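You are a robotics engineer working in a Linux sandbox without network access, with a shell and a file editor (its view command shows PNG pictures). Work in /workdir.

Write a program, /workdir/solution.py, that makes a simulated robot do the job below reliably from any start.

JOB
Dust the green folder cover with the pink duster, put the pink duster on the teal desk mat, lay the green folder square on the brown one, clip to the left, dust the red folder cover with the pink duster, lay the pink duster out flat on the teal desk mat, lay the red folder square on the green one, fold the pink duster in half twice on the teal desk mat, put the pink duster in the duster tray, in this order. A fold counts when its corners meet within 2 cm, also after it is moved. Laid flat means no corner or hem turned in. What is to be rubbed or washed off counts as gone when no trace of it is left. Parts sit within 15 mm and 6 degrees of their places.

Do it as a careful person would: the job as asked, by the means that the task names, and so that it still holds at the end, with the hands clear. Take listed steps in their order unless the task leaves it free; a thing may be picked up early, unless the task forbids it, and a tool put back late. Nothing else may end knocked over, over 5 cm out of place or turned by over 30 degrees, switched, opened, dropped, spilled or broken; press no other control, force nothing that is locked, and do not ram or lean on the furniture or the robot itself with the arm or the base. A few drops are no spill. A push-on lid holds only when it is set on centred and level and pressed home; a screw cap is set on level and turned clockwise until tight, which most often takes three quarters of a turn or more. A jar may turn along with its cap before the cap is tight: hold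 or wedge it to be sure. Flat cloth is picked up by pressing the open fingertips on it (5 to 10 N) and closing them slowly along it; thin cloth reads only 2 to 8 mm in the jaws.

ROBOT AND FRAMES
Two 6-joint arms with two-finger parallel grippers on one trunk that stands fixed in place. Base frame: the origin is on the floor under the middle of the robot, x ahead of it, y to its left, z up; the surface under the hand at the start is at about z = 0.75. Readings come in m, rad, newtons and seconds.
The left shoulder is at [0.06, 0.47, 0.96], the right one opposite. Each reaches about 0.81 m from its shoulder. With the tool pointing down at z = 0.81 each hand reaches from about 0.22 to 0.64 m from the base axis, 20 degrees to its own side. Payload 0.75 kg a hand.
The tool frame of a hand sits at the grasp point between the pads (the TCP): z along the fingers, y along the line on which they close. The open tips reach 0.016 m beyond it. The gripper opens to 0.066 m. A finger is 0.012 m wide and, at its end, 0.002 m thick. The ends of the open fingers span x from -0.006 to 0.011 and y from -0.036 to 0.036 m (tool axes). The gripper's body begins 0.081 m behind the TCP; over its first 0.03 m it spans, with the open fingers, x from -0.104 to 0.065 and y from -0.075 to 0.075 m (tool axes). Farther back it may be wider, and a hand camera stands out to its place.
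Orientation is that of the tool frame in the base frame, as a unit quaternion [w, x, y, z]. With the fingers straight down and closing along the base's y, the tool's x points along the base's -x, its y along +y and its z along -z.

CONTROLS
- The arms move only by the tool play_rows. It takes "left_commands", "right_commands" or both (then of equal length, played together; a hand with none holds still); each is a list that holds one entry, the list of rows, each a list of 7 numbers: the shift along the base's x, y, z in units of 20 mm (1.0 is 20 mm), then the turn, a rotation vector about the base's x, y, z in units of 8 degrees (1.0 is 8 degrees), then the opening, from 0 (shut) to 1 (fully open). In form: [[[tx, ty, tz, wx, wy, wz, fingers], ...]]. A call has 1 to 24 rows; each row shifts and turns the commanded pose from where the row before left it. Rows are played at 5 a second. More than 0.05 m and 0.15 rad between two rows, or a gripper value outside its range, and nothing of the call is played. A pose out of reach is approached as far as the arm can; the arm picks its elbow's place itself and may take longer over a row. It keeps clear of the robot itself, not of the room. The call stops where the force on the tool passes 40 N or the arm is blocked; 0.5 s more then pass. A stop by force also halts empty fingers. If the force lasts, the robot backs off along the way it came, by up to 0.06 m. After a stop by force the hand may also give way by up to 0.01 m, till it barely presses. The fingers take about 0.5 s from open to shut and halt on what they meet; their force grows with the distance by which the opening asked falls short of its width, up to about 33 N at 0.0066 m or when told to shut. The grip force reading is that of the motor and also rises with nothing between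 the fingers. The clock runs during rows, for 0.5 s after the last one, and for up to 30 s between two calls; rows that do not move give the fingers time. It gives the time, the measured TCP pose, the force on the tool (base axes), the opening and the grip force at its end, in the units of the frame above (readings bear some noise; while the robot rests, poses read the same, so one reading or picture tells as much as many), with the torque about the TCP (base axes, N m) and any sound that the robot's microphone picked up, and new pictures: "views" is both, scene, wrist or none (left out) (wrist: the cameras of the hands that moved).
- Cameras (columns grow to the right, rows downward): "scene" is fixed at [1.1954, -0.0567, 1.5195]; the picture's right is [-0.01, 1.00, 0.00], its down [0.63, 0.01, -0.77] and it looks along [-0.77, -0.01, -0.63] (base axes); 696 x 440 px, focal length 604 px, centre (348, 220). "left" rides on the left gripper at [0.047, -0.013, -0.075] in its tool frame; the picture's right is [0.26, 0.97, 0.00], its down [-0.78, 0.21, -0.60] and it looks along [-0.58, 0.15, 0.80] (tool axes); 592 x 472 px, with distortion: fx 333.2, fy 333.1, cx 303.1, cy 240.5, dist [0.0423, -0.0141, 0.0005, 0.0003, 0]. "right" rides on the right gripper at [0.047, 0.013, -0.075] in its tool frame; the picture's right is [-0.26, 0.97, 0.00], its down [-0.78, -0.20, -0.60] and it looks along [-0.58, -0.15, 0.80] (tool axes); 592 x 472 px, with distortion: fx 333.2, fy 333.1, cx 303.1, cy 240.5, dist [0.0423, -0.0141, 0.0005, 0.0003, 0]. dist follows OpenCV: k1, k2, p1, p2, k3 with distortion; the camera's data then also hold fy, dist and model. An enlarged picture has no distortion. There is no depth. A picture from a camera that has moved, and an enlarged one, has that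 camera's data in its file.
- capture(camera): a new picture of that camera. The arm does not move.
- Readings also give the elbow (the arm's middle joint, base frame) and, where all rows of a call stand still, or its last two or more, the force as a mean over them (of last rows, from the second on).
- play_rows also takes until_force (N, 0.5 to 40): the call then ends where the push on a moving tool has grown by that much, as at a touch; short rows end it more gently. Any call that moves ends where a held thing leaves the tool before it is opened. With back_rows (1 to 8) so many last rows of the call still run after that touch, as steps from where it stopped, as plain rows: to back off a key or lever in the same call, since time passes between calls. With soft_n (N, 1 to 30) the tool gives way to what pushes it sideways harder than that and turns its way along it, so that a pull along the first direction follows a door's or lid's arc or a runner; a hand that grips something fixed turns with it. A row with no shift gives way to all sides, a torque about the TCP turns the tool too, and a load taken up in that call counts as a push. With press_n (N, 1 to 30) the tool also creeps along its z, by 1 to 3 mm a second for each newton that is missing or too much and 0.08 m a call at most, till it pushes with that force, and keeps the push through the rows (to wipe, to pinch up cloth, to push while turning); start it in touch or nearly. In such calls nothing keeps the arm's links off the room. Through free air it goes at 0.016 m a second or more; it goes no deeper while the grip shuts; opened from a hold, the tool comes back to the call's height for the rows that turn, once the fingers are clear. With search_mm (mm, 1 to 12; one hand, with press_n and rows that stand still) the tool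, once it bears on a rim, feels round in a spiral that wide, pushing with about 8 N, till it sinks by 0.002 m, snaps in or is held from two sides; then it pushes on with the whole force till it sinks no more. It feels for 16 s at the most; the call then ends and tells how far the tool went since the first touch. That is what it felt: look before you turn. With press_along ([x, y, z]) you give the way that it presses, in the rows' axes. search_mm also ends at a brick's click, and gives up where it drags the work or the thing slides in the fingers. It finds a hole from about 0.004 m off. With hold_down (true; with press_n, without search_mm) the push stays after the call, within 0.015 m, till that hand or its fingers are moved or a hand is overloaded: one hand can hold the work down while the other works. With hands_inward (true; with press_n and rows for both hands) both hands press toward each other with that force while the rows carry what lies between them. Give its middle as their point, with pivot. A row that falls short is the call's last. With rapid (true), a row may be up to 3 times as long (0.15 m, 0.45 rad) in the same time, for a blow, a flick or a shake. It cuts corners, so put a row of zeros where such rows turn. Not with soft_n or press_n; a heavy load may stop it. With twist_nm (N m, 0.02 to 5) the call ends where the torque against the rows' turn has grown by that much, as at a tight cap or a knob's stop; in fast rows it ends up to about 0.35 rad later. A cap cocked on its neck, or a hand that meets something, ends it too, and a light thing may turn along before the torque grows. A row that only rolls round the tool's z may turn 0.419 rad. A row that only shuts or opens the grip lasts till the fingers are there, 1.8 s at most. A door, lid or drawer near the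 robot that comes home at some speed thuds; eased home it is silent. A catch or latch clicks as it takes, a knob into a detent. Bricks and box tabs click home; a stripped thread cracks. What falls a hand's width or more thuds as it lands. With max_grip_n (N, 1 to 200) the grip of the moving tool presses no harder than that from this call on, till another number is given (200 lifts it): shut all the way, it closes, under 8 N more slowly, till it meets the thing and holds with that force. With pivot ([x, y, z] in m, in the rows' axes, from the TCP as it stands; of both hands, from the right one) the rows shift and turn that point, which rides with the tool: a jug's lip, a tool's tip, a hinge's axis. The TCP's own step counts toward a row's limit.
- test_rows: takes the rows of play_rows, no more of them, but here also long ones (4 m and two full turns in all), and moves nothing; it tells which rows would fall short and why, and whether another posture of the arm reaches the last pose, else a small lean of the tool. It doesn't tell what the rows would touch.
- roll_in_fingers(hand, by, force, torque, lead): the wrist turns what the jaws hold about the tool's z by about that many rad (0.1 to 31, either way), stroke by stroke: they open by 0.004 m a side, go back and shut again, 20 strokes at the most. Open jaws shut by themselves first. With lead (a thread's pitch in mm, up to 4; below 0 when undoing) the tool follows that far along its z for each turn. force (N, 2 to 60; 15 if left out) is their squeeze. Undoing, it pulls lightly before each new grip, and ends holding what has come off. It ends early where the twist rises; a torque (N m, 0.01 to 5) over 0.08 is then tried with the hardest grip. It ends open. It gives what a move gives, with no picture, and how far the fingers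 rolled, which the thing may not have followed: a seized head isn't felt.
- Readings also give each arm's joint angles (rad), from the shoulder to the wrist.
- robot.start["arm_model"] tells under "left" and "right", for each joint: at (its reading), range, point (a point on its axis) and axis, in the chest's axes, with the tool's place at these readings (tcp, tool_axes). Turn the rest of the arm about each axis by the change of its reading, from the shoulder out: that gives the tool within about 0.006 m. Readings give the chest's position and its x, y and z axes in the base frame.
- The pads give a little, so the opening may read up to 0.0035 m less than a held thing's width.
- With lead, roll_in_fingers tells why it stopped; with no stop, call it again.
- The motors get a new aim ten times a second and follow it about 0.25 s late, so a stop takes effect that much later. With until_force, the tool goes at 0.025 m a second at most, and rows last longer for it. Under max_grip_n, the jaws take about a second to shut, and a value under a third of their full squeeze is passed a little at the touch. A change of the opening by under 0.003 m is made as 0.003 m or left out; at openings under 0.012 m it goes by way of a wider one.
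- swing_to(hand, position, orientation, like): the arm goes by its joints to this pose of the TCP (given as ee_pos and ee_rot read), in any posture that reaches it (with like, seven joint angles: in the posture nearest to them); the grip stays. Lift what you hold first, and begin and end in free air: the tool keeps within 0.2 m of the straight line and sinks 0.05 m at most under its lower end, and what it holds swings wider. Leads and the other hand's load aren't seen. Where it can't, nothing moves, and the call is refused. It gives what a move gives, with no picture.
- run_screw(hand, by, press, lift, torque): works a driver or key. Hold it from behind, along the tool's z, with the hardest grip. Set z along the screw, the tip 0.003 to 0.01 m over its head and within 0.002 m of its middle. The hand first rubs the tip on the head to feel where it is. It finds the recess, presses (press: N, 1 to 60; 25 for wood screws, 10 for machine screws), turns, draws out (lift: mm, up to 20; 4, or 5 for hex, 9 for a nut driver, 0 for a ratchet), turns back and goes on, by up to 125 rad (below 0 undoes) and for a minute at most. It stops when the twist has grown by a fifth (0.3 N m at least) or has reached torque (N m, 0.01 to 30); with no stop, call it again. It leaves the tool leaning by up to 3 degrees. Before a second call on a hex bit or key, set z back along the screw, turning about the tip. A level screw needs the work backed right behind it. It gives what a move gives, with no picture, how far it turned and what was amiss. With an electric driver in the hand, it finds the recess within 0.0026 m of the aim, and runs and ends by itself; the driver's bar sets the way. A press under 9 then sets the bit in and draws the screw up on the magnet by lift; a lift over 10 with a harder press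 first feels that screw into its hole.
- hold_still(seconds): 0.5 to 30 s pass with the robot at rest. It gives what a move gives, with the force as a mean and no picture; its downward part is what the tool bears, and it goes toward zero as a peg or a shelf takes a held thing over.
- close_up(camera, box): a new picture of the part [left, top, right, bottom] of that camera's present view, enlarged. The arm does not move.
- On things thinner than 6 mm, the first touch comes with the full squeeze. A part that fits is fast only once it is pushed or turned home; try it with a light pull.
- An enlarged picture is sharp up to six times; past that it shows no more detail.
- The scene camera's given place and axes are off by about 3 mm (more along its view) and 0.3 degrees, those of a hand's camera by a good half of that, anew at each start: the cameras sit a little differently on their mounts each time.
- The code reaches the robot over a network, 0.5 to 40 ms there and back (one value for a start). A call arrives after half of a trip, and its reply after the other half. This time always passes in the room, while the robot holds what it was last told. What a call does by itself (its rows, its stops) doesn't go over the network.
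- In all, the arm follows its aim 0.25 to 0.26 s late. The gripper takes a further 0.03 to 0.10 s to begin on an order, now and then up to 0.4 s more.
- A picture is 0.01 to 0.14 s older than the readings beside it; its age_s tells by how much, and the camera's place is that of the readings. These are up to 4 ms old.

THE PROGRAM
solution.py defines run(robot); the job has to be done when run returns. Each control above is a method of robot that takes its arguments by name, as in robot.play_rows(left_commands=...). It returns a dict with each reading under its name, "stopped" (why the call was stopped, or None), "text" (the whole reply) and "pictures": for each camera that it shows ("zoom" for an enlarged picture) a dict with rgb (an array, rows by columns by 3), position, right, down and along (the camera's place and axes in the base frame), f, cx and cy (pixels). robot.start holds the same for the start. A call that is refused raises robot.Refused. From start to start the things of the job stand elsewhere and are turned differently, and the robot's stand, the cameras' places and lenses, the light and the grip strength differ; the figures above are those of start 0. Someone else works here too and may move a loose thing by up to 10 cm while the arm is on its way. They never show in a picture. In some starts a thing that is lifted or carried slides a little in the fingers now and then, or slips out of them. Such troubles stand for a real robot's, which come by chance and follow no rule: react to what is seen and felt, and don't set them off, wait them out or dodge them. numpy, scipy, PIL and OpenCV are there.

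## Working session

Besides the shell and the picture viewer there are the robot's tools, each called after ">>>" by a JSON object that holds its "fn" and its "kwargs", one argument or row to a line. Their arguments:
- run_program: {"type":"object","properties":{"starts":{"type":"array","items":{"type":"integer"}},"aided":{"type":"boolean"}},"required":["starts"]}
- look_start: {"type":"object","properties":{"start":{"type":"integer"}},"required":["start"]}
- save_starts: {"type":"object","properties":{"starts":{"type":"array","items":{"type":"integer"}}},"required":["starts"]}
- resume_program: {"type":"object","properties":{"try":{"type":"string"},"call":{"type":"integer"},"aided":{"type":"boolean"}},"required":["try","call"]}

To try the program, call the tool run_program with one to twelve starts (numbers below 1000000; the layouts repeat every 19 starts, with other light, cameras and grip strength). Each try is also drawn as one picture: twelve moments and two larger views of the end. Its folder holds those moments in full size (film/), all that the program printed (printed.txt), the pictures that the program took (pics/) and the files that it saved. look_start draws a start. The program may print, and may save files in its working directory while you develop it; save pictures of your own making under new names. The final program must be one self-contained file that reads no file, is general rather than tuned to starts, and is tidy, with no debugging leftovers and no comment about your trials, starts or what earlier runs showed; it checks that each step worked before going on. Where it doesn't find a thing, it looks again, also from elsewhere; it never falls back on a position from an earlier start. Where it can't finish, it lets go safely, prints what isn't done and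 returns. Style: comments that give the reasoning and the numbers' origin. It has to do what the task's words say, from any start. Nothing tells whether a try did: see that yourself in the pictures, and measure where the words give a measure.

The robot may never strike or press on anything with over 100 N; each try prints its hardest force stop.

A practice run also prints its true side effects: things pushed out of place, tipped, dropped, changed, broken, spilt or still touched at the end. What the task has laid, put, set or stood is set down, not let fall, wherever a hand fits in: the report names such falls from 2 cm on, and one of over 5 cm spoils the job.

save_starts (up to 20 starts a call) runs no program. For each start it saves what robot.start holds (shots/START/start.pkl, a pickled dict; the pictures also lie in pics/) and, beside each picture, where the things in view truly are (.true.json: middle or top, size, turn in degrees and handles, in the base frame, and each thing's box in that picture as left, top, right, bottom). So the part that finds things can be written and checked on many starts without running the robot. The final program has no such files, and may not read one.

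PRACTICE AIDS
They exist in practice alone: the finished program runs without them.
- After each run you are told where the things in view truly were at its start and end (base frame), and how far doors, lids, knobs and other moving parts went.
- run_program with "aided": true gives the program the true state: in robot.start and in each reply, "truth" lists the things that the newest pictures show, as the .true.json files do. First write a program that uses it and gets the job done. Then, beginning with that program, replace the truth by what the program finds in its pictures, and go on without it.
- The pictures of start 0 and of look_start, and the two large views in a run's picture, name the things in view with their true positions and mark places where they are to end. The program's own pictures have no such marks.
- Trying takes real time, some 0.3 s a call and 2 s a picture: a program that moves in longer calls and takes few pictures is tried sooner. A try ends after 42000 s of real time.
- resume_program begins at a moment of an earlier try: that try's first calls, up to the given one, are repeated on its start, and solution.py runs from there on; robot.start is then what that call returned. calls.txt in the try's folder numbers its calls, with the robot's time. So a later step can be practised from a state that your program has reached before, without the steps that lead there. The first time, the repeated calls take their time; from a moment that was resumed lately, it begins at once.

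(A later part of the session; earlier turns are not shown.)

```bash
cd /workdir; cat dev/m_move.py
```

```text
# ----------------------------------------------------------------------------- moving

ROW_SHIFT, ROW_TURN = 0.020, np.radians(8)      # units of a row
MAX_SHIFT, MAX_TURN = 0.045, 0.14               # per row, just under the robot's limits
ROWS_PER_CALL = 24
EMPTY = 0.0007                                  # shut jaws read up to 0.3 mm when empty, 1.2 mm or more on cloth


class Failed(Exception):
    """A step did not come out as it should."""


class Slipped(Failed):
    pass


class Blocked(Failed):
    pass


def pointing(yaw=0.0, lean=0.0, toward=0.0):
    """Fingers down, closing along y turned by yaw, the tips leaning toward an azimuth (degrees)."""
    azimuth = np.radians(toward)
    axis = vec(np.sin(azimuth), -np.cos(azimuth), 0)
    return turn(axis, np.radians(lean)) @ turn(Z, np.radians(yaw)) @ DOWN


class Path:
    """Poses of the point between the fingertips, one for each row."""

    def __init__(self, hand):
        self.hand, self.side = hand, hand.side
        self.tip, self.rot, self.grip = hand.aim, hand.aim_rot, hand.grip
        self.poses = []

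    def to(self, tip=None, rot=None, grip=None, step=MAX_SHIFT, rows=1):
        tip = self.tip if tip is None else np.array(tip, float)
        rot = self.hand.within_reach(tip, self.rot if rot is None else rot)
        grip = self.grip if grip is None else grip
        shift, rotation = tip - self.tip, turn_between(self.rot, rot)
        rows = int(np.ceil(max(rows, np.linalg.norm(shift) / step, np.linalg.norm(rotation) / 0.11) - 1e-6))
        for share in np.arange(1, rows + 1) / rows:
            place = self.tip + share * shift
            self.poses.append((place, self.hand.within_reach(place, turn(rotation, share) @ self.rot),
                               self.grip + share * (grip - self.grip)))
        self.tip, self.rot, self.grip = tip, rot, grip
        return self

    def by(self, shift, **how):
        return self.to(self.tip + shift, **how)


class Hand:
    """One arm: where it is, and its aim, which the soft joints follow only roughly.
    Both are true poses, that is the readings corrected by the hand's tilt and shift."""

    def __init__(self, robot, side):
        self.robot, self.side = robot, side
        self.tilt, self.shift, self.gain = np.eye(3), np.zeros(3), 1.0
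        self.calibrated = self.holding = False
        # The hand waits where it hides nothing from the scene camera: in front of the trunk,
        # or out to its side if that camera looks over the robot's shoulder.
        from_behind = robot.start["pictures"]["scene"]["position"][0] < 0.15
        x, y, z, yaw = (0.26, 0.62, 1.05, 30) if from_behind else (0.16, 0.22, 1.02, -70)
        outward = 1 if side == LEFT else -1
        self.park, self.park_rot, self.park_joints = vec(x, y * outward, z), pointing(yaw * outward), None
        self.read(robot.start)
        self.aim, self.aim_rot, self.grip = self.tip, self.rot, min(self.width, JAW)

    def read(self, reply):
        w, x, y, z = reply[self.side + "_ee_rot"]
        self.rot = self.tilt @ Rotation.from_quat([x, y, z, w]).as_matrix()
        self.tip = reply[self.side + "_ee_pos"] + self.shift + TIP * self.rot[:, 2]
        self.picture = reply.get("pictures", {}).get(self.side)
        self.force = np.array(reply.get(self.side + "_mean force") or reply[self.side + "_force"])
        self.width, self.joints = reply[self.side + "_gripper_width"], np.array(reply[self.side + "_joint angles"])

    @property
    def tcp(self):
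        return self.tip - TIP * self.rot[:, 2]

    def view(self):
        """What the hand's camera sees now."""
        if self.picture is None:
            self.picture = self.robot.capture(camera=self.side)["pictures"][self.side]
        return View(self.picture, self.gain, self.side).corrected(self.tilt, self.tcp - self.shift, self.shift)

    def correct(self, rotation, shift):
        """Take note that the hand truly stands turned about its TCP and shifted by this much more."""
        self.tip = self.tip + shift + TIP * (rotation @ self.rot - self.rot)[:, 2]
        self.aim = self.aim + shift + TIP * (rotation @ self.aim_rot - self.aim_rot)[:, 2]
        self.rot, self.aim_rot = rotation @ self.rot, rotation @ self.aim_rot
        self.tilt, self.shift = rotation @ self.tilt, self.shift + shift

    def within_reach(self, tip, rot, axis=None, margin=0.0):
        """The orientation, leant outward (about axis, if given) no more than reaching the tip needs."""
        to_tip = tip - self.shift - SHOULDER[self.side]
        best = np.cross(rot[:, 2], to_tip)
        axis = unit(best) if axis is None else unit(axis) * np.sign(axis @ best)
        leant = Rotation.from_rotvec(np.outer(np.radians(np.arange(0, 75, 0.5)), axis)).as_matrix() @ rot
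        spare = spare_reach(to_tip - TIP * leant[:, :, 2] - HAND * leant[:, :, 2] @ self.tilt)
        good = np.flatnonzero(spare >= margin)
        return leant[good[0] if len(good) else spare.argmax()]

    def path(self):
        return Path(self)

    def rows(self, poses):
        rows, tcp, rot = [], self.aim - TIP * self.aim_rot[:, 2], self.aim_rot
        for tip, next_rot, grip in poses:
            shift, rotation = tip - TIP * next_rot[:, 2] - tcp, turn_between(rot, next_rot)
            shift *= min(1, 0.0499 / max(np.linalg.norm(shift), 1e-9))
            rotation *= min(1, 0.149 / max(np.linalg.norm(rotation), 1e-9))
            rows.append([*(shift / ROW_SHIFT).tolist(), *(rotation @ self.tilt / ROW_TURN).tolist(), float(np.clip(grip / JAW, 0, 1))])
            tcp, rot = tcp + shift, turn(rotation, 1) @ rot
        return rows, tcp + TIP * rot[:, 2], rot

    def settle(self):
        """At the parking place: after a stop the aim is only roughly known, and the wrist may have
        flipped over. A swing by the joints to the same pose puts both right."""
        if self.park_joints is None:
            self.park_joints = self.joints
        if np.linalg.norm(self.tip - self.park) > 0.011 or np.abs(self.joints - self.park_joints).max() > 0.4:
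            x, y, z, w = Rotation.from_matrix(self.tilt.T @ self.park_rot).as_quat().tolist()
            position = self.park - TIP * self.park_rot[:, 2] - self.shift
            reply = self.robot.swing_to(hand=self.side, position=position.tolist(), orientation=[w, x, y, z], like=self.park_joints.tolist())
            self.read(reply)
            self.aim, self.aim_rot = self.park, self.park_rot
            trace(self, reply, {}) #D


def play(*paths, **options):
    """Follow the paths of one or both hands together. Goes on past a row that falls short of reach and
    past a shift of the load in the jaws; raises Slipped at a lost load and Blocked at any other stop."""
    length = max(len(path.poses) for path in paths)
    for path in paths:
        path.poses += [(path.tip, path.rot, path.grip)] * (length - len(path.poses))
    done = 0
    while done < length:
        count = min(ROWS_PER_CALL, length - done)
        commands = {path.side + "_commands": [path.hand.rows(path.poses[done:done + count])[0]] for path in paths}
        # Pictures are wanted only at the end.
        wanted = {name: value for name, value in options.items() if name != "views" or done + count == length}
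        reply = paths[0].hand.robot.play_rows(**commands, **wanted)
        stop = reply["stopped"] or ""
        short = dict(re.findall(r"(left|right) hand out of reach.*?row (\d+)", reply["text"]))
        count = min(count, max(map(int, [*short.values(), *re.findall(r"row (\d+)", stop)[:1]]), default=count)) or 1
        for path in paths:
            hand = path.hand
            hand.read(reply)
            aim = hand.rows(path.poses[done:done + count])[1:]
            hand.aim, hand.aim_rot = (hand.tip, hand.rot) if stop or hand.side in short else aim
            hand.grip = path.poses[done + count - 1][2]
            trace(hand, reply, options) #D
        done += count
        if any(path.hand.holding and path.hand.width < EMPTY for path in paths):
            raise Slipped("what was held slipped out of the fingers")
        if stop and "left the tool" not in stop:
            raise Blocked(stop)


def in_step(*moves, step=MAX_SHIFT, rows=1):
    """Extend several paths, each given as (path, tip, rot), so that they arrive together."""
    for path, tip, rot in moves:
        rot = path.hand.within_reach(tip, path.rot if rot is None else rot)
        rows = max(rows, np.linalg.norm(tip - path.tip) / step, np.linalg.norm(turn_between(path.rot, rot)) / 0.11)
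    for path, tip, rot in moves:
        path.to(tip, rot, rows=rows)


def steer(*goals, step=0.012, **options):
    """Move hands to goals, each (hand, tip, rot), aiming beyond them by as much as they now lag."""
    moves = [(hand.path(), tip + np.clip(hand.aim - hand.tip, -0.025, 0.025), hand.aim_rot @ hand.rot.T @ rot)
             for hand, tip, rot in goals]
    in_step(*moves, step=step)
    play(*[path for path, _, _ in moves], **options)


def travel(ends, offsets, step=0.025, **options):
    """Move hands together along the same offsets from their ends, each (hand, tip, rot)."""
    paths = [hand.path() for hand, _, _ in ends]
    for offset in offsets:
        in_step(*[(path, tip + offset, rot) for path, (_, tip, rot) in zip(paths, ends)], step=step)
    play(*paths, **options)
```

```bash
cd /workdir; sed -n 1,480p dev/m_job.py
```

```text
# ----------------------------------------------------------------------------- the desk

DUSTER_LENGTH, DUSTER_WIDTH = 0.270, 0.297      # along and across its stripes
SHAPES = {"teal": (MAT_SIZE, MAT_OUTLINE, 0.004), "pale": (TRAY_SIZE, TRAY_OUTLINE, 0.035)}
NAMES = {"teal": "desk mat", "pale": "tray"}
# The cover, which ends 22 mm short of the spine, as 10 by 6 patches of about 35 mm.
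PATCHES = np.array([(u, v) for u in np.linspace(-0.164, 0.164, 10) for v in np.linspace(-0.093, 0.0775, 6)])


def level(v):
    return unit(v * vec(1, 1, 0))


def azimuth(v):
    return np.degrees(np.arctan2(v[1], v[0]))


def at_height(point, z):
    return vec(point[0], point[1], z)


def park(*hands):
    """Take empty hands up and back to their waiting places."""
    paths = [hand.path() for hand in hands]
    for path in paths:
        path.to(at_height(path.tip, max(path.tip[2], 0.90)))
        path.to(vec(np.clip(path.tip[0] - 0.08, 0.24, 0.40), (path.tip[1] + path.hand.park[1]) / 2, 1.0))
        path.to(path.hand.park, path.hand.park_rot, JAW)
    play(*paths)
    for hand in hands:
        hand.settle()


def locate(view, colour, height, near=None, tilt_doubt=1e-4):
    """Pose of a rigid thing in one picture and the share of its outline that is seen.
    It is sought at the place given, or else all over the desk."""
    size, shape, thickness = SHAPES.get(colour, (FOLDER_SIZE, FOLDER_OUTLINE, FOLDER_THICKNESS))
    image = without_fingers(likeness(view, colour), view.hand)
    if near is None:
        pose, _ = search_pose(view, image, height, size, shape, thickness)
    else:
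        pose, _ = fit_pose(view, image, Pose(*near.middle[:2], height, near.yaw), shape, thickness)
    if colour == "pale":
        image, thickness = lit_face(view, image, pose, size), 0.0
    elif colour != "teal":
        # A folder shows the edge of its top, except at the spine, which is coloured down to its foot.
        image, thickness = np.where(spine_zone(view, pose), image, lit_face(view, image, pose, size)), thickness * (shape[1][:, 1:2] > 0.9)
    pose, share = refine_pose(view, image, pose, shape, thickness, tilt_doubt)
    # Beyond the arms' reach there are other things of like colours.
    return pose, share * (pose.middle[0] < 0.70)


class Desk:
    """Finds the things of the job, with the scene camera and from the hands."""

    def __init__(self, robot, left, right):
        self.robot, self.left, self.right = robot, left, right
        self.gain, self.whole, self.mat = 1.0, View(robot.start["pictures"]["scene"]), None

    def look(self):
        return View(self.robot.capture(camera="scene")["pictures"]["scene"], self.gain)

    def look_at(self, pose, half=0.22):
        box = self.whole.box([pose.at(u, v) for u in (-half, half) for v in (-half, half)])
        return View(self.robot.close_up(camera="scene", box=box)["pictures"]["zoom"], self.gain)

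    def from_scene(self, colour, height, near):
        pose, share = (near, 0.0) if near is None else locate(self.look_at(near), colour, height, near)
        if share < 0.75:
            found, _ = locate(self.look(), colour, height)
            pose, share = max(locate(self.look_at(found), colour, height, found), (pose, share), key=lambda entry: entry[1])
        return pose, share

    def from_hand(self, colour, height, near):
        """From this far behind and above, a folder lies clear of the fingers in the hand's picture. The hand's
        turn is some degrees off there, which the mat's outline in the same picture puts right."""
        hand, side = (self.left, 1) if near.middle[1] > 0.05 else (self.right, -1)
        play(hand.path().to(vec(max(near.middle[0] - 0.22, 0.16), near.middle[1] - side * 0.09, 1.13), pointing(0, 5), JAW), views="wrist")
        view, tcp = hand.view(), hand.tcp
        park(hand)
        if self.mat and colour != "teal":
            rotation, shift, support = fit_camera(view, without_fingers(likeness(view, "teal"), hand.side), self.mat, tcp, (0.004, 0.06))
            view = view.corrected(rotation, tcp, shift) if support >= 20 else view
        return max((locate(view, colour, height, guess, 0.006) for guess in (near, None)), key=lambda entry: entry[1])

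    def find(self, colour, height, near=None):
        """The pose of the thing of that colour whose top is at that height. Where the scene camera does not
        show it well, a free hand looks: first where the thing is expected, then all along the desk."""
        looks = [(self.from_scene, near, 0.6)]
        if not (self.left.holding or self.right.holding):
            places = [near] * (near is not None) + [Pose(0.47, y, height, 0) for y in (0.25, -0.12, -0.5)]
            looks += [(self.from_hand, place, 0.5) for place in places]
        for look, place, enough in looks + [(self.from_scene, near, 0.38)]:
            pose, share = look(colour, height, place)
            note_find(self, look.__name__, colour, pose, share) #D
            if share > enough:
                return pose
        raise Failed(f"the {NAMES.get(colour, colour + ' folder')} was not found")

    def find_mat(self):
        first = self.mat is None
        self.mat = self.find("teal", MAT_TOP, self.mat)
        if first:
            self.gain = colour_gain(self.look_at(self.mat), self.mat)

    def has_moved(self, colour, pose):
        """Whether a thing, which a hand may now partly hide, has left the pose."""
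        now, share = locate(self.look_at(pose), colour, pose.middle[2], pose)
        note("# moved?", colour, mm(now.middle - pose.middle), round(share, 2)) #D
        return share < 0.2 or np.linalg.norm(now.middle - pose.middle) > 0.008

    def follow(self, colour, pose, least=0.012):
        """The pose of a thing that is now partly covered: the one given, unless it is clearly seen
        at least that far from it."""
        if self.has_moved(colour, pose):
            now, share = self.from_scene(colour, pose.middle[2], pose)
            note_find(self, "follow", colour, now, share) #D
            if share > 0.33 and least < np.linalg.norm(now.middle - pose.middle) < 0.13:
                return now
        return pose

    def protrusion(self, colour, pose):
        """Where a covered folder shows most beyond its outline at that pose: the point of its edge, the
        outward direction and how far. The brown one is judged by its spine alone, as wood is brown too."""
        view = self.look_at(pose)
        image, worst = likeness(view, colour), (pose.middle, pose.left, 0.0)
        stations, normals = silhouette(view, pose, outline(FOLDER_CORNERS, 0.04), 0.0)
        for outward in [pose.left] if colour == "brown" else [pose.left, -pose.left, pose.ahead, -pose.ahead]:
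            points = stations[normals @ outward > 0.99]
            offsets, clarities = np.transpose([find_hem(view, image, point, outward, 0.06, FOLDER_THICKNESS) for point in points])
            offsets = offsets * (clarities > 0.35) * (offsets > 0)
            # Weighting by the offsets picks the middle of a shifted side, and the end of a turned one.
            weights = offsets / (offsets.sum() + 1e-9)
            if np.count_nonzero(offsets) > 1 and weights @ offsets > worst[2]:
                worst = weights @ (points + np.outer(offsets, outward)), outward, weights @ offsets
        return worst

    def greyness(self, colour, cover):
        """For each patch of a cover, its weakest colour channel over its strongest; NaN where it is hidden.
        Dust adds 0.1 to 0.2, and the camera's grain up to 0.01."""
        view = self.look_at(cover)
        keep("cover", view, dict(cover=cover.__dict__)) #D
        spots = Plan(Pose(0, 0, 0, 0), -0.010, 0.0101, -0.010, 0.0101, 0.002).points.reshape(-1, 3)
        points = cover.middle + (np.c_[PATCHES, np.zeros(len(PATCHES))][:, None] + spots) @ cover.axes.T
        colours = np.array([np.median(view.sample(view.rgb[..., channel], points), axis=1) for channel in range(3)])
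        seen = np.median(view.sample(likeness(view, colour), points), axis=1) > 0.3
        return np.where(seen, colours.min(0) / (colours.max(0) + 1e-6), np.nan)

    def duster_outline(self):
        """Corners of the duster's silhouette: near left, near right, far right, far left.
        Also the share of the area between them that the cloth fills."""
        mat = self.mat
        view = self.look_at(mat, 0.30)
        image, plan = likeness(view, "pale"), Plan(mat.moved(0, 0, z=CLOTH_TOP - MAT_TOP), -0.3, 0.3, -0.32, 0.32, 0.002)
        labels, count = ndimage.label(ndimage.binary_opening(view.sample(image, plan.points) > 0.5, iterations=2))
        on_mat = (np.abs(plan.local[..., :2]) < vec(*MAT_SIZE) / 2).all(-1)
        weight = np.bincount(labels.ravel(), (np.nan_to_num(view.sample(likeness(view, "pink"), plan.points)) + on_mat).ravel())
        if not count or weight[1:].max() < 800:
            raise Failed("the duster is not on the mat")
        points = plan.points[labels == 1 + weight[1:].argmax()]
        angle = np.radians((cv2.minAreaRect(np.float32(points[:, :2]))[2] + 45) % 90 - 45)
        ahead, left = turn(Z, angle).T[:2]
        corners = []
        for u, v in ((-1, 1), (-1, -1), (1, -1), (1, 1)):
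            rough = points[(points @ (u * ahead + v * left)).argmax()]
            fine = find_corner(view, image, rough, u * ahead, v * left, reach=0.015)
            corners.append(rough if fine is None else fine)
        corners = np.array(corners)
        return corners, len(points) * plan.cell**2 / (cv2.contourArea(np.float32(corners[:, :2])) + 1e-6)

    def strip_corner(self, guess, first, second):
        """A corner of the silhouette of the duster folded once, which is two layers high."""
        view = self.look_at(Pose(*guess, 0), 0.10)
        return find_corner(view, likeness(view, "pale"), at_height(guess, MAT_TOP + 0.012), first, second, 0.011)


def shortfall(corners):
    """By how much the shortest side or diagonal falls short of that of the duster lying flat."""
    diagonal = np.hypot(DUSTER_LENGTH, DUSTER_WIDTH)
    flat = {(0, 1): DUSTER_WIDTH, (2, 3): DUSTER_WIDTH, (1, 2): DUSTER_LENGTH, (0, 3): DUSTER_LENGTH, (0, 2): diagonal, (1, 3): diagonal}
    return max(length - np.linalg.norm(corners[a] - corners[b]) for (a, b), length in flat.items())


# ----------------------------------------------------------------------------- the duster

INSET = 0.020                   # the corners are held this far in from the side hems
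SPAN = DUSTER_WIDTH - 2 * INSET
BITE = 0.023                    # how much of a single hem goes into the jaws
GRIP_FORCE = 28
PRE = -0.011
D2, E2, LEAN2, FOLLOW2, TURN2, PRESS2 = 0.036, 0.065, 16, 1.8, 22, 7
D4, E4, LEAN4, FOLLOW4, PRESS4, DRAG_Z = 0.042, 0.065, 16, 1.4, 6, 0.83
AIM2 = -0.008, -0.008
PAT = 0.003, 0.002


class Bite:
    """A pinch at an edge of the duster: one finger stands on the mat outside the edge, the other on the
    cloth. Closing turns the edge up between the jaws, which then hold it by its faces."""

    def __init__(self, hand, edge, inward, yaw, depth, gap, lean):
        self.hand, self.inward, self.opening, self.landed = hand, inward, depth + gap, None
        half_rise = self.opening / 2 * np.sin(np.radians(lean))
        self.tip = at_height(edge + inward * (depth - self.opening / 2), MAT_TOP + half_rise + 0.001)
        rot = pointing(yaw, lean, azimuth(inward))
        # Any further lean that the reach needs is about the closing line, so that both tips stay down.
        self.rot = hand.within_reach(self.tip + 0.02 * Z, rot, rot[:, 1], 0.013)
        if self.rot[2, 2] > -0.68:
            self.rot = hand.within_reach(self.tip, hand.within_reach(self.tip, rot, margin=-0.01), rot[:, 1], 0.01)


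def hover(bites):
    play(*[b.hand.path().to(b.tip + vec(-0.02, 0, 0.19), b.rot, JAW).to(b.tip + 0.11 * Z, b.rot, step=0.025) for b in bites], views="wrist")


def pinch(bites, press, follow=0.0):
    """Carry out the bites and lift a little. follow is how far the hand is sent inward as it closes, in half
    openings: a little over 1, as the arm gives, keeps the inner finger still, so that it drags no layer along."""
    play(*[b.hand.path().to(b.tip + 0.05 * Z, b.rot, b.opening, step=0.025) for b in bites])
    log("low", bites, wrist=True) #D
    steer(*[(b.hand, b.tip + 0.022 * Z, b.rot) for b in bites])
    steer(*[(b.hand, b.tip + 0.003 * Z, b.rot) for b in bites], step=0.008)
    for bite in bites:
        bite.landed = bite.hand.tip
    log("down", bites) #D
    paths = [b.hand.path().to(rows=4).by(b.inward * follow * b.opening / 2, grip=0, rows=4).to(rows=3) for b in bites]
    play(*paths, press_n=press, press_along=[0, 0, -1], max_grip_n=GRIP_FORCE)
    log("shut", bites) #D
    for bite in bites:
        # The push has left the aim about 8 mm under the tips, wherever it was before.
        bite.hand.aim = at_height(bite.hand.aim, bite.hand.tip[2] - 0.008)
    play(*[b.hand.path().to(b.hand.tip + 0.045 * Z + 0.012 * b.inward, step=0.015) for b in bites], views="wrist")
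    log("lifted", bites) #D


def let_go(hands, outward, opening):
    """Open so that the inner finger stays put and the turned-up edge falls flat, then rise."""
    for hand in hands:
        hand.holding = False
    play(*[hand.path().by(outward * opening / 2, grip=opening, rows=4).by(0.09 * Z, step=0.025) for hand in hands])


def put_back(bites):
    steer(*[(b.hand, at_height(b.hand.tip - 0.012 * b.inward, b.tip[2] + 0.010), b.rot) for b in bites])
    let_go([b.hand for b in bites], -bites[0].inward, bites[0].opening)
    park(*[b.hand for b in bites])


class Duster:
    """Everything that is done with the duster."""

    def __init__(self, desk):
        self.desk = desk
        self.left, self.right = self.hands = desk.left, desk.right
        self.held = {}          # for each hand on the hem, its orientation with the hem along y
        self.dusty = {}         # for each cover, its greyness before it was wiped
        self.packet = None      # the corner where the folded duster's hems meet, and the way from there to its fold

    def calibrate(self, hand):
        """Correct the hand's readings by where its camera sees the mat's outline."""
        view = hand.view()
        doubt = (0.002, 0.015) if hand.calibrated else (0.004, 0.06)
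        image = without_fingers(likeness(view, "teal"), hand.side)
        rotation, shift, support = fit_camera(view, image, self.desk.mat, hand.tcp, doubt)
        note("# cal", hand.side, support, mm(shift), np.degrees(Rotation.from_matrix(rotation).as_rotvec()).round(1)) #D
        if support >= 25:
            hand.correct(rotation, shift)
            if not hand.calibrated:
                hand.calibrated, hand.gain = True, colour_gain(hand.view(), self.desk.mat)

    def corner_bites(self, corners, depth, lean):
        left = level(corners[0] - corners[1])
        ahead = np.cross(left, Z)
        return [Bite(hand, corner - side * INSET * left, ahead, azimuth(ahead) - side * 90, depth, 0.009, lean)
                for hand, corner, side in zip(self.hands, corners, (1, -1))]

    def corners_from_hands(self, guesses, reach):
        """The left and right near corners of the cloth on the mat, each as the hand over it sees it."""
        left = level(guesses[0] - guesses[1])
        views = [hand.view() for hand in self.hands]
        return [find_corner(view, likeness(view, "pale"), guess, -np.cross(left, Z), side * left, reach=reach)
                for view, guess, side in zip(views, guesses, (1, -1))]

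    def take_near_corners(self):
        """Take the duster by its two near corners, one in each hand. Where it lies folded once, the hands
        lean less, so that the outer fingers pass over the lower layer and take the top one alone."""
        for attempt in range(6):
            self.desk.find_mat()
            corners, _ = self.desk.duster_outline()
            note_corners("scene", corners, range(4)) #D
            doubled = max(np.linalg.norm(corners[:2] - corners[:1:-1], axis=1)) < 0.7 * DUSTER_LENGTH
            lean = 5 - attempt % 3 * 2 if doubled else 9
            hover(self.corner_bites(corners, BITE, lean))
            if self.desk.has_moved("teal", self.desk.mat) and attempt < 2:
                park(*self.hands)
                continue
            for hand in self.hands:
                self.calibrate(hand)
            seen = self.corners_from_hands(corners, 0.02)
            note_corners("wrist", seen, (0, 1)) #D
            if attempt < 2 and all(corner is None for corner in seen):
                park(*self.hands)
                continue
            near_left, near_right = (old if new is None else new for old, new in zip(corners, seen))
            near_left = near_left + doubled * PRE * level(near_left - near_right)
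            bites = self.corner_bites([near_left, near_right], BITE + 0.002 * (attempt % 3), lean)
            pinch(bites, 6 + attempt / 2)
            if all(EMPTY < hand.width < (0.0036 if doubled else JAW) for hand in self.hands):
                for bite in bites:
                    bite.hand.holding = True
                    self.held[bite.hand] = turn(Z, -np.radians(azimuth(bite.inward))) @ bite.rot
                return
            put_back(bites)
        raise Failed("the duster's corners could not be picked up")

    def hem_ends(self, hem):
        """The hands' places for the held hem to lie taut across that pose."""
        return [(hand, hem.at(0, side * (SPAN / 2 + 0.002), 0.003), hem.axes @ self.held[hand])
                for hand, side in zip(self.hands, (1, -1))]

    def lay_down(self):
        """The free hem lands first; the hands come back and down on an arc that keeps the cloth taut and
        drags it by 2 cm, so that no hem stays turned under."""
        mat = self.desk.mat
        ends, ahead, length = self.hem_ends(Pose(*mat.at(-0.145 + BITE, 0), mat.yaw)), mat.ahead, DUSTER_LENGTH - BITE
        travel(ends, [ahead * (length + 0.032) + Z * (length + 0.05)], 0.04)
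        arc = [(1.0, 1.0), (0.46, 0.69), (0.18, 0.37), (0.04, 0.145)]
        travel(ends, [ahead * (length + 0.032) + Z * (length + 0.025)] + [ahead * (out * length + 0.012) + Z * up * length for out, up in arc])
        steer(*[(hand, tip + 0.008 * Z, rot) for hand, tip, rot in ends])
        let_go(self.hands, -ahead, BITE + 0.009)
        park(*self.hands)

    def lay_by_corner(self, hand):
        """Lay down the duster that hangs from one hand only: drawn along the mat's diagonal, it opens out."""
        mat, side = self.desk.mat, 1 if hand is self.left else -1
        end, rot = mat.at(-0.145 + BITE, side * SPAN / 2), mat.axes @ self.held[hand]
        inward = level(mat.at(DUSTER_LENGTH, -side * DUSTER_WIDTH) - mat.middle)
        travel([(hand, end, rot)], [inward * out + Z * up for out, up in ((0.22, 0.38), (0.22, 0.32), (0.08, 0.20), (0.01, 0.08), (0.0, 0.03))], 0.03)
        steer((hand, end + 0.011 * Z, rot))
        let_go([hand], -mat.ahead, BITE + 0.009)
        park(hand)

    def set_down(self):
        """Lay the duster on the mat, by as many corners as are still in the fingers."""
        for hand in self.hands:
            hand.holding &= hand.width > EMPTY
        holders = [hand for hand in self.hands if hand.holding]
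        if holders:
            play(*[hand.path().to(at_height(hand.aim, max(hand.aim[2], 0.95)), step=0.03) for hand in self.hands])
        if len(holders) == 2:
            self.lay_down()
        elif holders:
            park(*[hand for hand in self.hands if not hand.holding])
            self.lay_by_corner(*holders)

    def lies_flat(self):
        corners, filled = self.desk.duster_outline()
        note_corners(f"laid short={shortfall(corners) * 1000:.0f} filled={filled:.2f}", corners, range(4)) #D
        # The least that can turn in, a corner's tip, shortens a diagonal by 19 mm.
        return shortfall(corners) < 0.014 and filled > 0.95

    def lay_flat(self):
        for _ in range(4):
            if not self.left.holding:
                self.take_near_corners()
            self.lay_down()
            if self.lies_flat():
                return
        raise Failed("the duster does not lie flat")

    # -- dusting

    # The fingertip keeps to this part of a cover, where the folder is supported and cannot tip.
    # The cloth under it cleans about 4 cm to each side, given some 7 cm of rubbing.
    WIPE_LOW, WIPE_HIGH = vec(-0.154, -0.081), vec(0.154, 0.077)

    def whole_cover(self):
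        """Strokes over all of a cover: lanes, then round the rim, with a scrub at each corner."""
        (near, right), (far, left) = self.WIPE_LOW, self.WIPE_HIGH
        lanes = [[(near, v), (far, v)][::(-1) ** (i + 1)] for i, v in enumerate(np.linspace(left, right, 7))]
        rim = [vec(near, right), vec(far, right), vec(far, left), vec(near, left), vec(near, right)]
        return lanes + [self.scrub(corner) for corner in rim]

    def scrub(self, spot):
        """Twice round a small square that holds the spot."""
        middle = np.clip(spot, self.WIPE_LOW + 0.02, self.WIPE_HIGH - 0.02)
        out = 0.02 * np.sign(middle)
        return [middle + out * signs for signs in [(1, 1), (-1, 1), (1, -1)] * 2 + [(1, 1)]]

    def hold_aside(self):
        """Hang the duster over the robot's stand, where it hides nothing from the scene camera."""
        travel([(hand, hand.aim, hand.aim_rot) for hand in self.hands], [0.10 * Z], 0.03)
        travel(self.hem_ends(Pose(0.38, 0, 1.12, 0)), [0 * Z, vec(-0.20, 0, 0.04)], 0.04)

    def rub_along(self, tips, step=MAX_SHIFT):
        """The left hand goes through these places. The right one keeps its corner, so that the duster can be
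        spread again, and trails behind it, leaning away, with the hem as slack as its reach allows."""
        paths = [hand.path() for hand in self.hands]
        for tip in tips:
            home = at_height(SHOULDER[RIGHT] - tip, 0)
            trailing = tip + np.clip(np.linalg.norm(home) - 0.785, 0.212, 0.245) * unit(home) + 0.07 * Z
            trailing[0] = max(trailing[0], 0.24)
            in_step((paths[0], tip, pointing(-90)), (paths[1], trailing, pointing(90, 35, 60)), step=step)
        play(*paths)

    def rub(self, cover, strokes, force, has_moved):
        """Carry out the strokes while the cover stays put; returns those that remain.
        The arm gives 1 mm for each newton, and its true height is some millimetres off, differently from
        place to place. So the push that is read after each stroke corrects the heights around its end.
        The joints' friction holds the hand up while it goes down or outward, and down while it comes back;
        it reads as 3, 1.5 and -4 N."""
        self.rub_along([cover.at(-0.10, 0.03, 0.26), cover.at(-0.10, 0.03, 0.20), cover.at(0, 0.03, 0.06), cover.at(0.03, 0.03, 0.025)], 0.04)
        if has_moved():
            return strokes
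        here, corrections = vec(0.05, 0.03), []
        self.rub_along([cover.at(*here, -0.002)], 0.012)
        touch = np.clip(0.0009 * (self.left.force[2] - 3 - force), -0.006, 0.012)

        def height(spot):
            return touch + np.clip(sum(change * np.exp(-((spot - at)**2).sum() / 0.2**2) for at, change in corrections), -0.009, 0.006)

        for index, stroke in enumerate(strokes):
            for _ in range(3):
                tips = []
                for there in np.array(stroke):
                    way = cover.at(*there) - cover.at(*here)
                    outward = level(cover.at(*here) - SHOULDER[LEFT]) @ way / (np.linalg.norm(way) + 1e-9)
                    tips += [cover.at(*spot, height(spot) - 0.002 * outward) for spot in (here, there)]
                    here = there
                self.rub_along(tips)
                push = self.left.force[2] + 1.25 - 2.75 * outward
                note("# push", index, round(push, 1), round(height(here) * 1000, 1)) #D
                corrections.append((here, np.clip(0.0005 * (push - force), -0.003, 0.003)))
                if push > 1.5:
                    break
            if has_moved():
                return strokes[index:]
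        return []

    def wipe(self, colour, cover, strokes, force):
        """Carry out the strokes, wherever the cover is moved to meanwhile; returns where it then lies."""
        watchful = True
        for _ in range(5):
            strokes = self.rub(cover, strokes, force, lambda: watchful and self.desk.has_moved(colour, cover))
            self.hold_aside()
            was, cover = cover, self.desk.find(colour, cover.middle[2], cover)
            log("wiped", at=cover) #D
            if not strokes:
                return cover
            # A false alarm comes of the arms hiding the cover from the camera, and would come again.
            watchful = np.linalg.norm(cover.middle - was.middle) > 0.005
        raise Failed(f"the {colour} folder does not stay put")

    def dust(self, colour, height):
        """Wipe all of the cover twice with 5 N, a third of what would drag the folder along. A patch is clean
        when it has lost its dust and another wipe takes nothing more off; the others are scrubbed, harder."""
        cover = self.desk.find(colour, height)
        if not self.left.holding:
            self.take_near_corners()
        self.hold_aside()
        cover = self.desk.find(colour, height, cover)
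        dusty = self.dusty.setdefault(colour, self.desk.greyness(colour, cover))
        cover = self.wipe(colour, cover, self.whole_cover(), 5)
        grey, strokes = self.desk.greyness(colour, cover), self.whole_cover()
        for again in range(5):
            cover = self.wipe(colour, cover, strokes, 5 + 0.7 * again)
            before, grey = grey, self.desk.greyness(colour, cover)
            note_dust(dusty, before, grey) #D
            # Under a glint the dust hardly shows; two scrubs that change nothing settle that.
            left_over = (before - grey > 0.015) | (dusty - grey < 0.05) & (again < 2)
            if not left_over.any():
                break
            strokes = [self.scrub(spot) for spot in PATCHES[left_over]]
        if np.mean(dusty - grey < 0.05) > 0.25:
            raise Failed(f"dust is left on the {colour} cover")

    # -- folding
```

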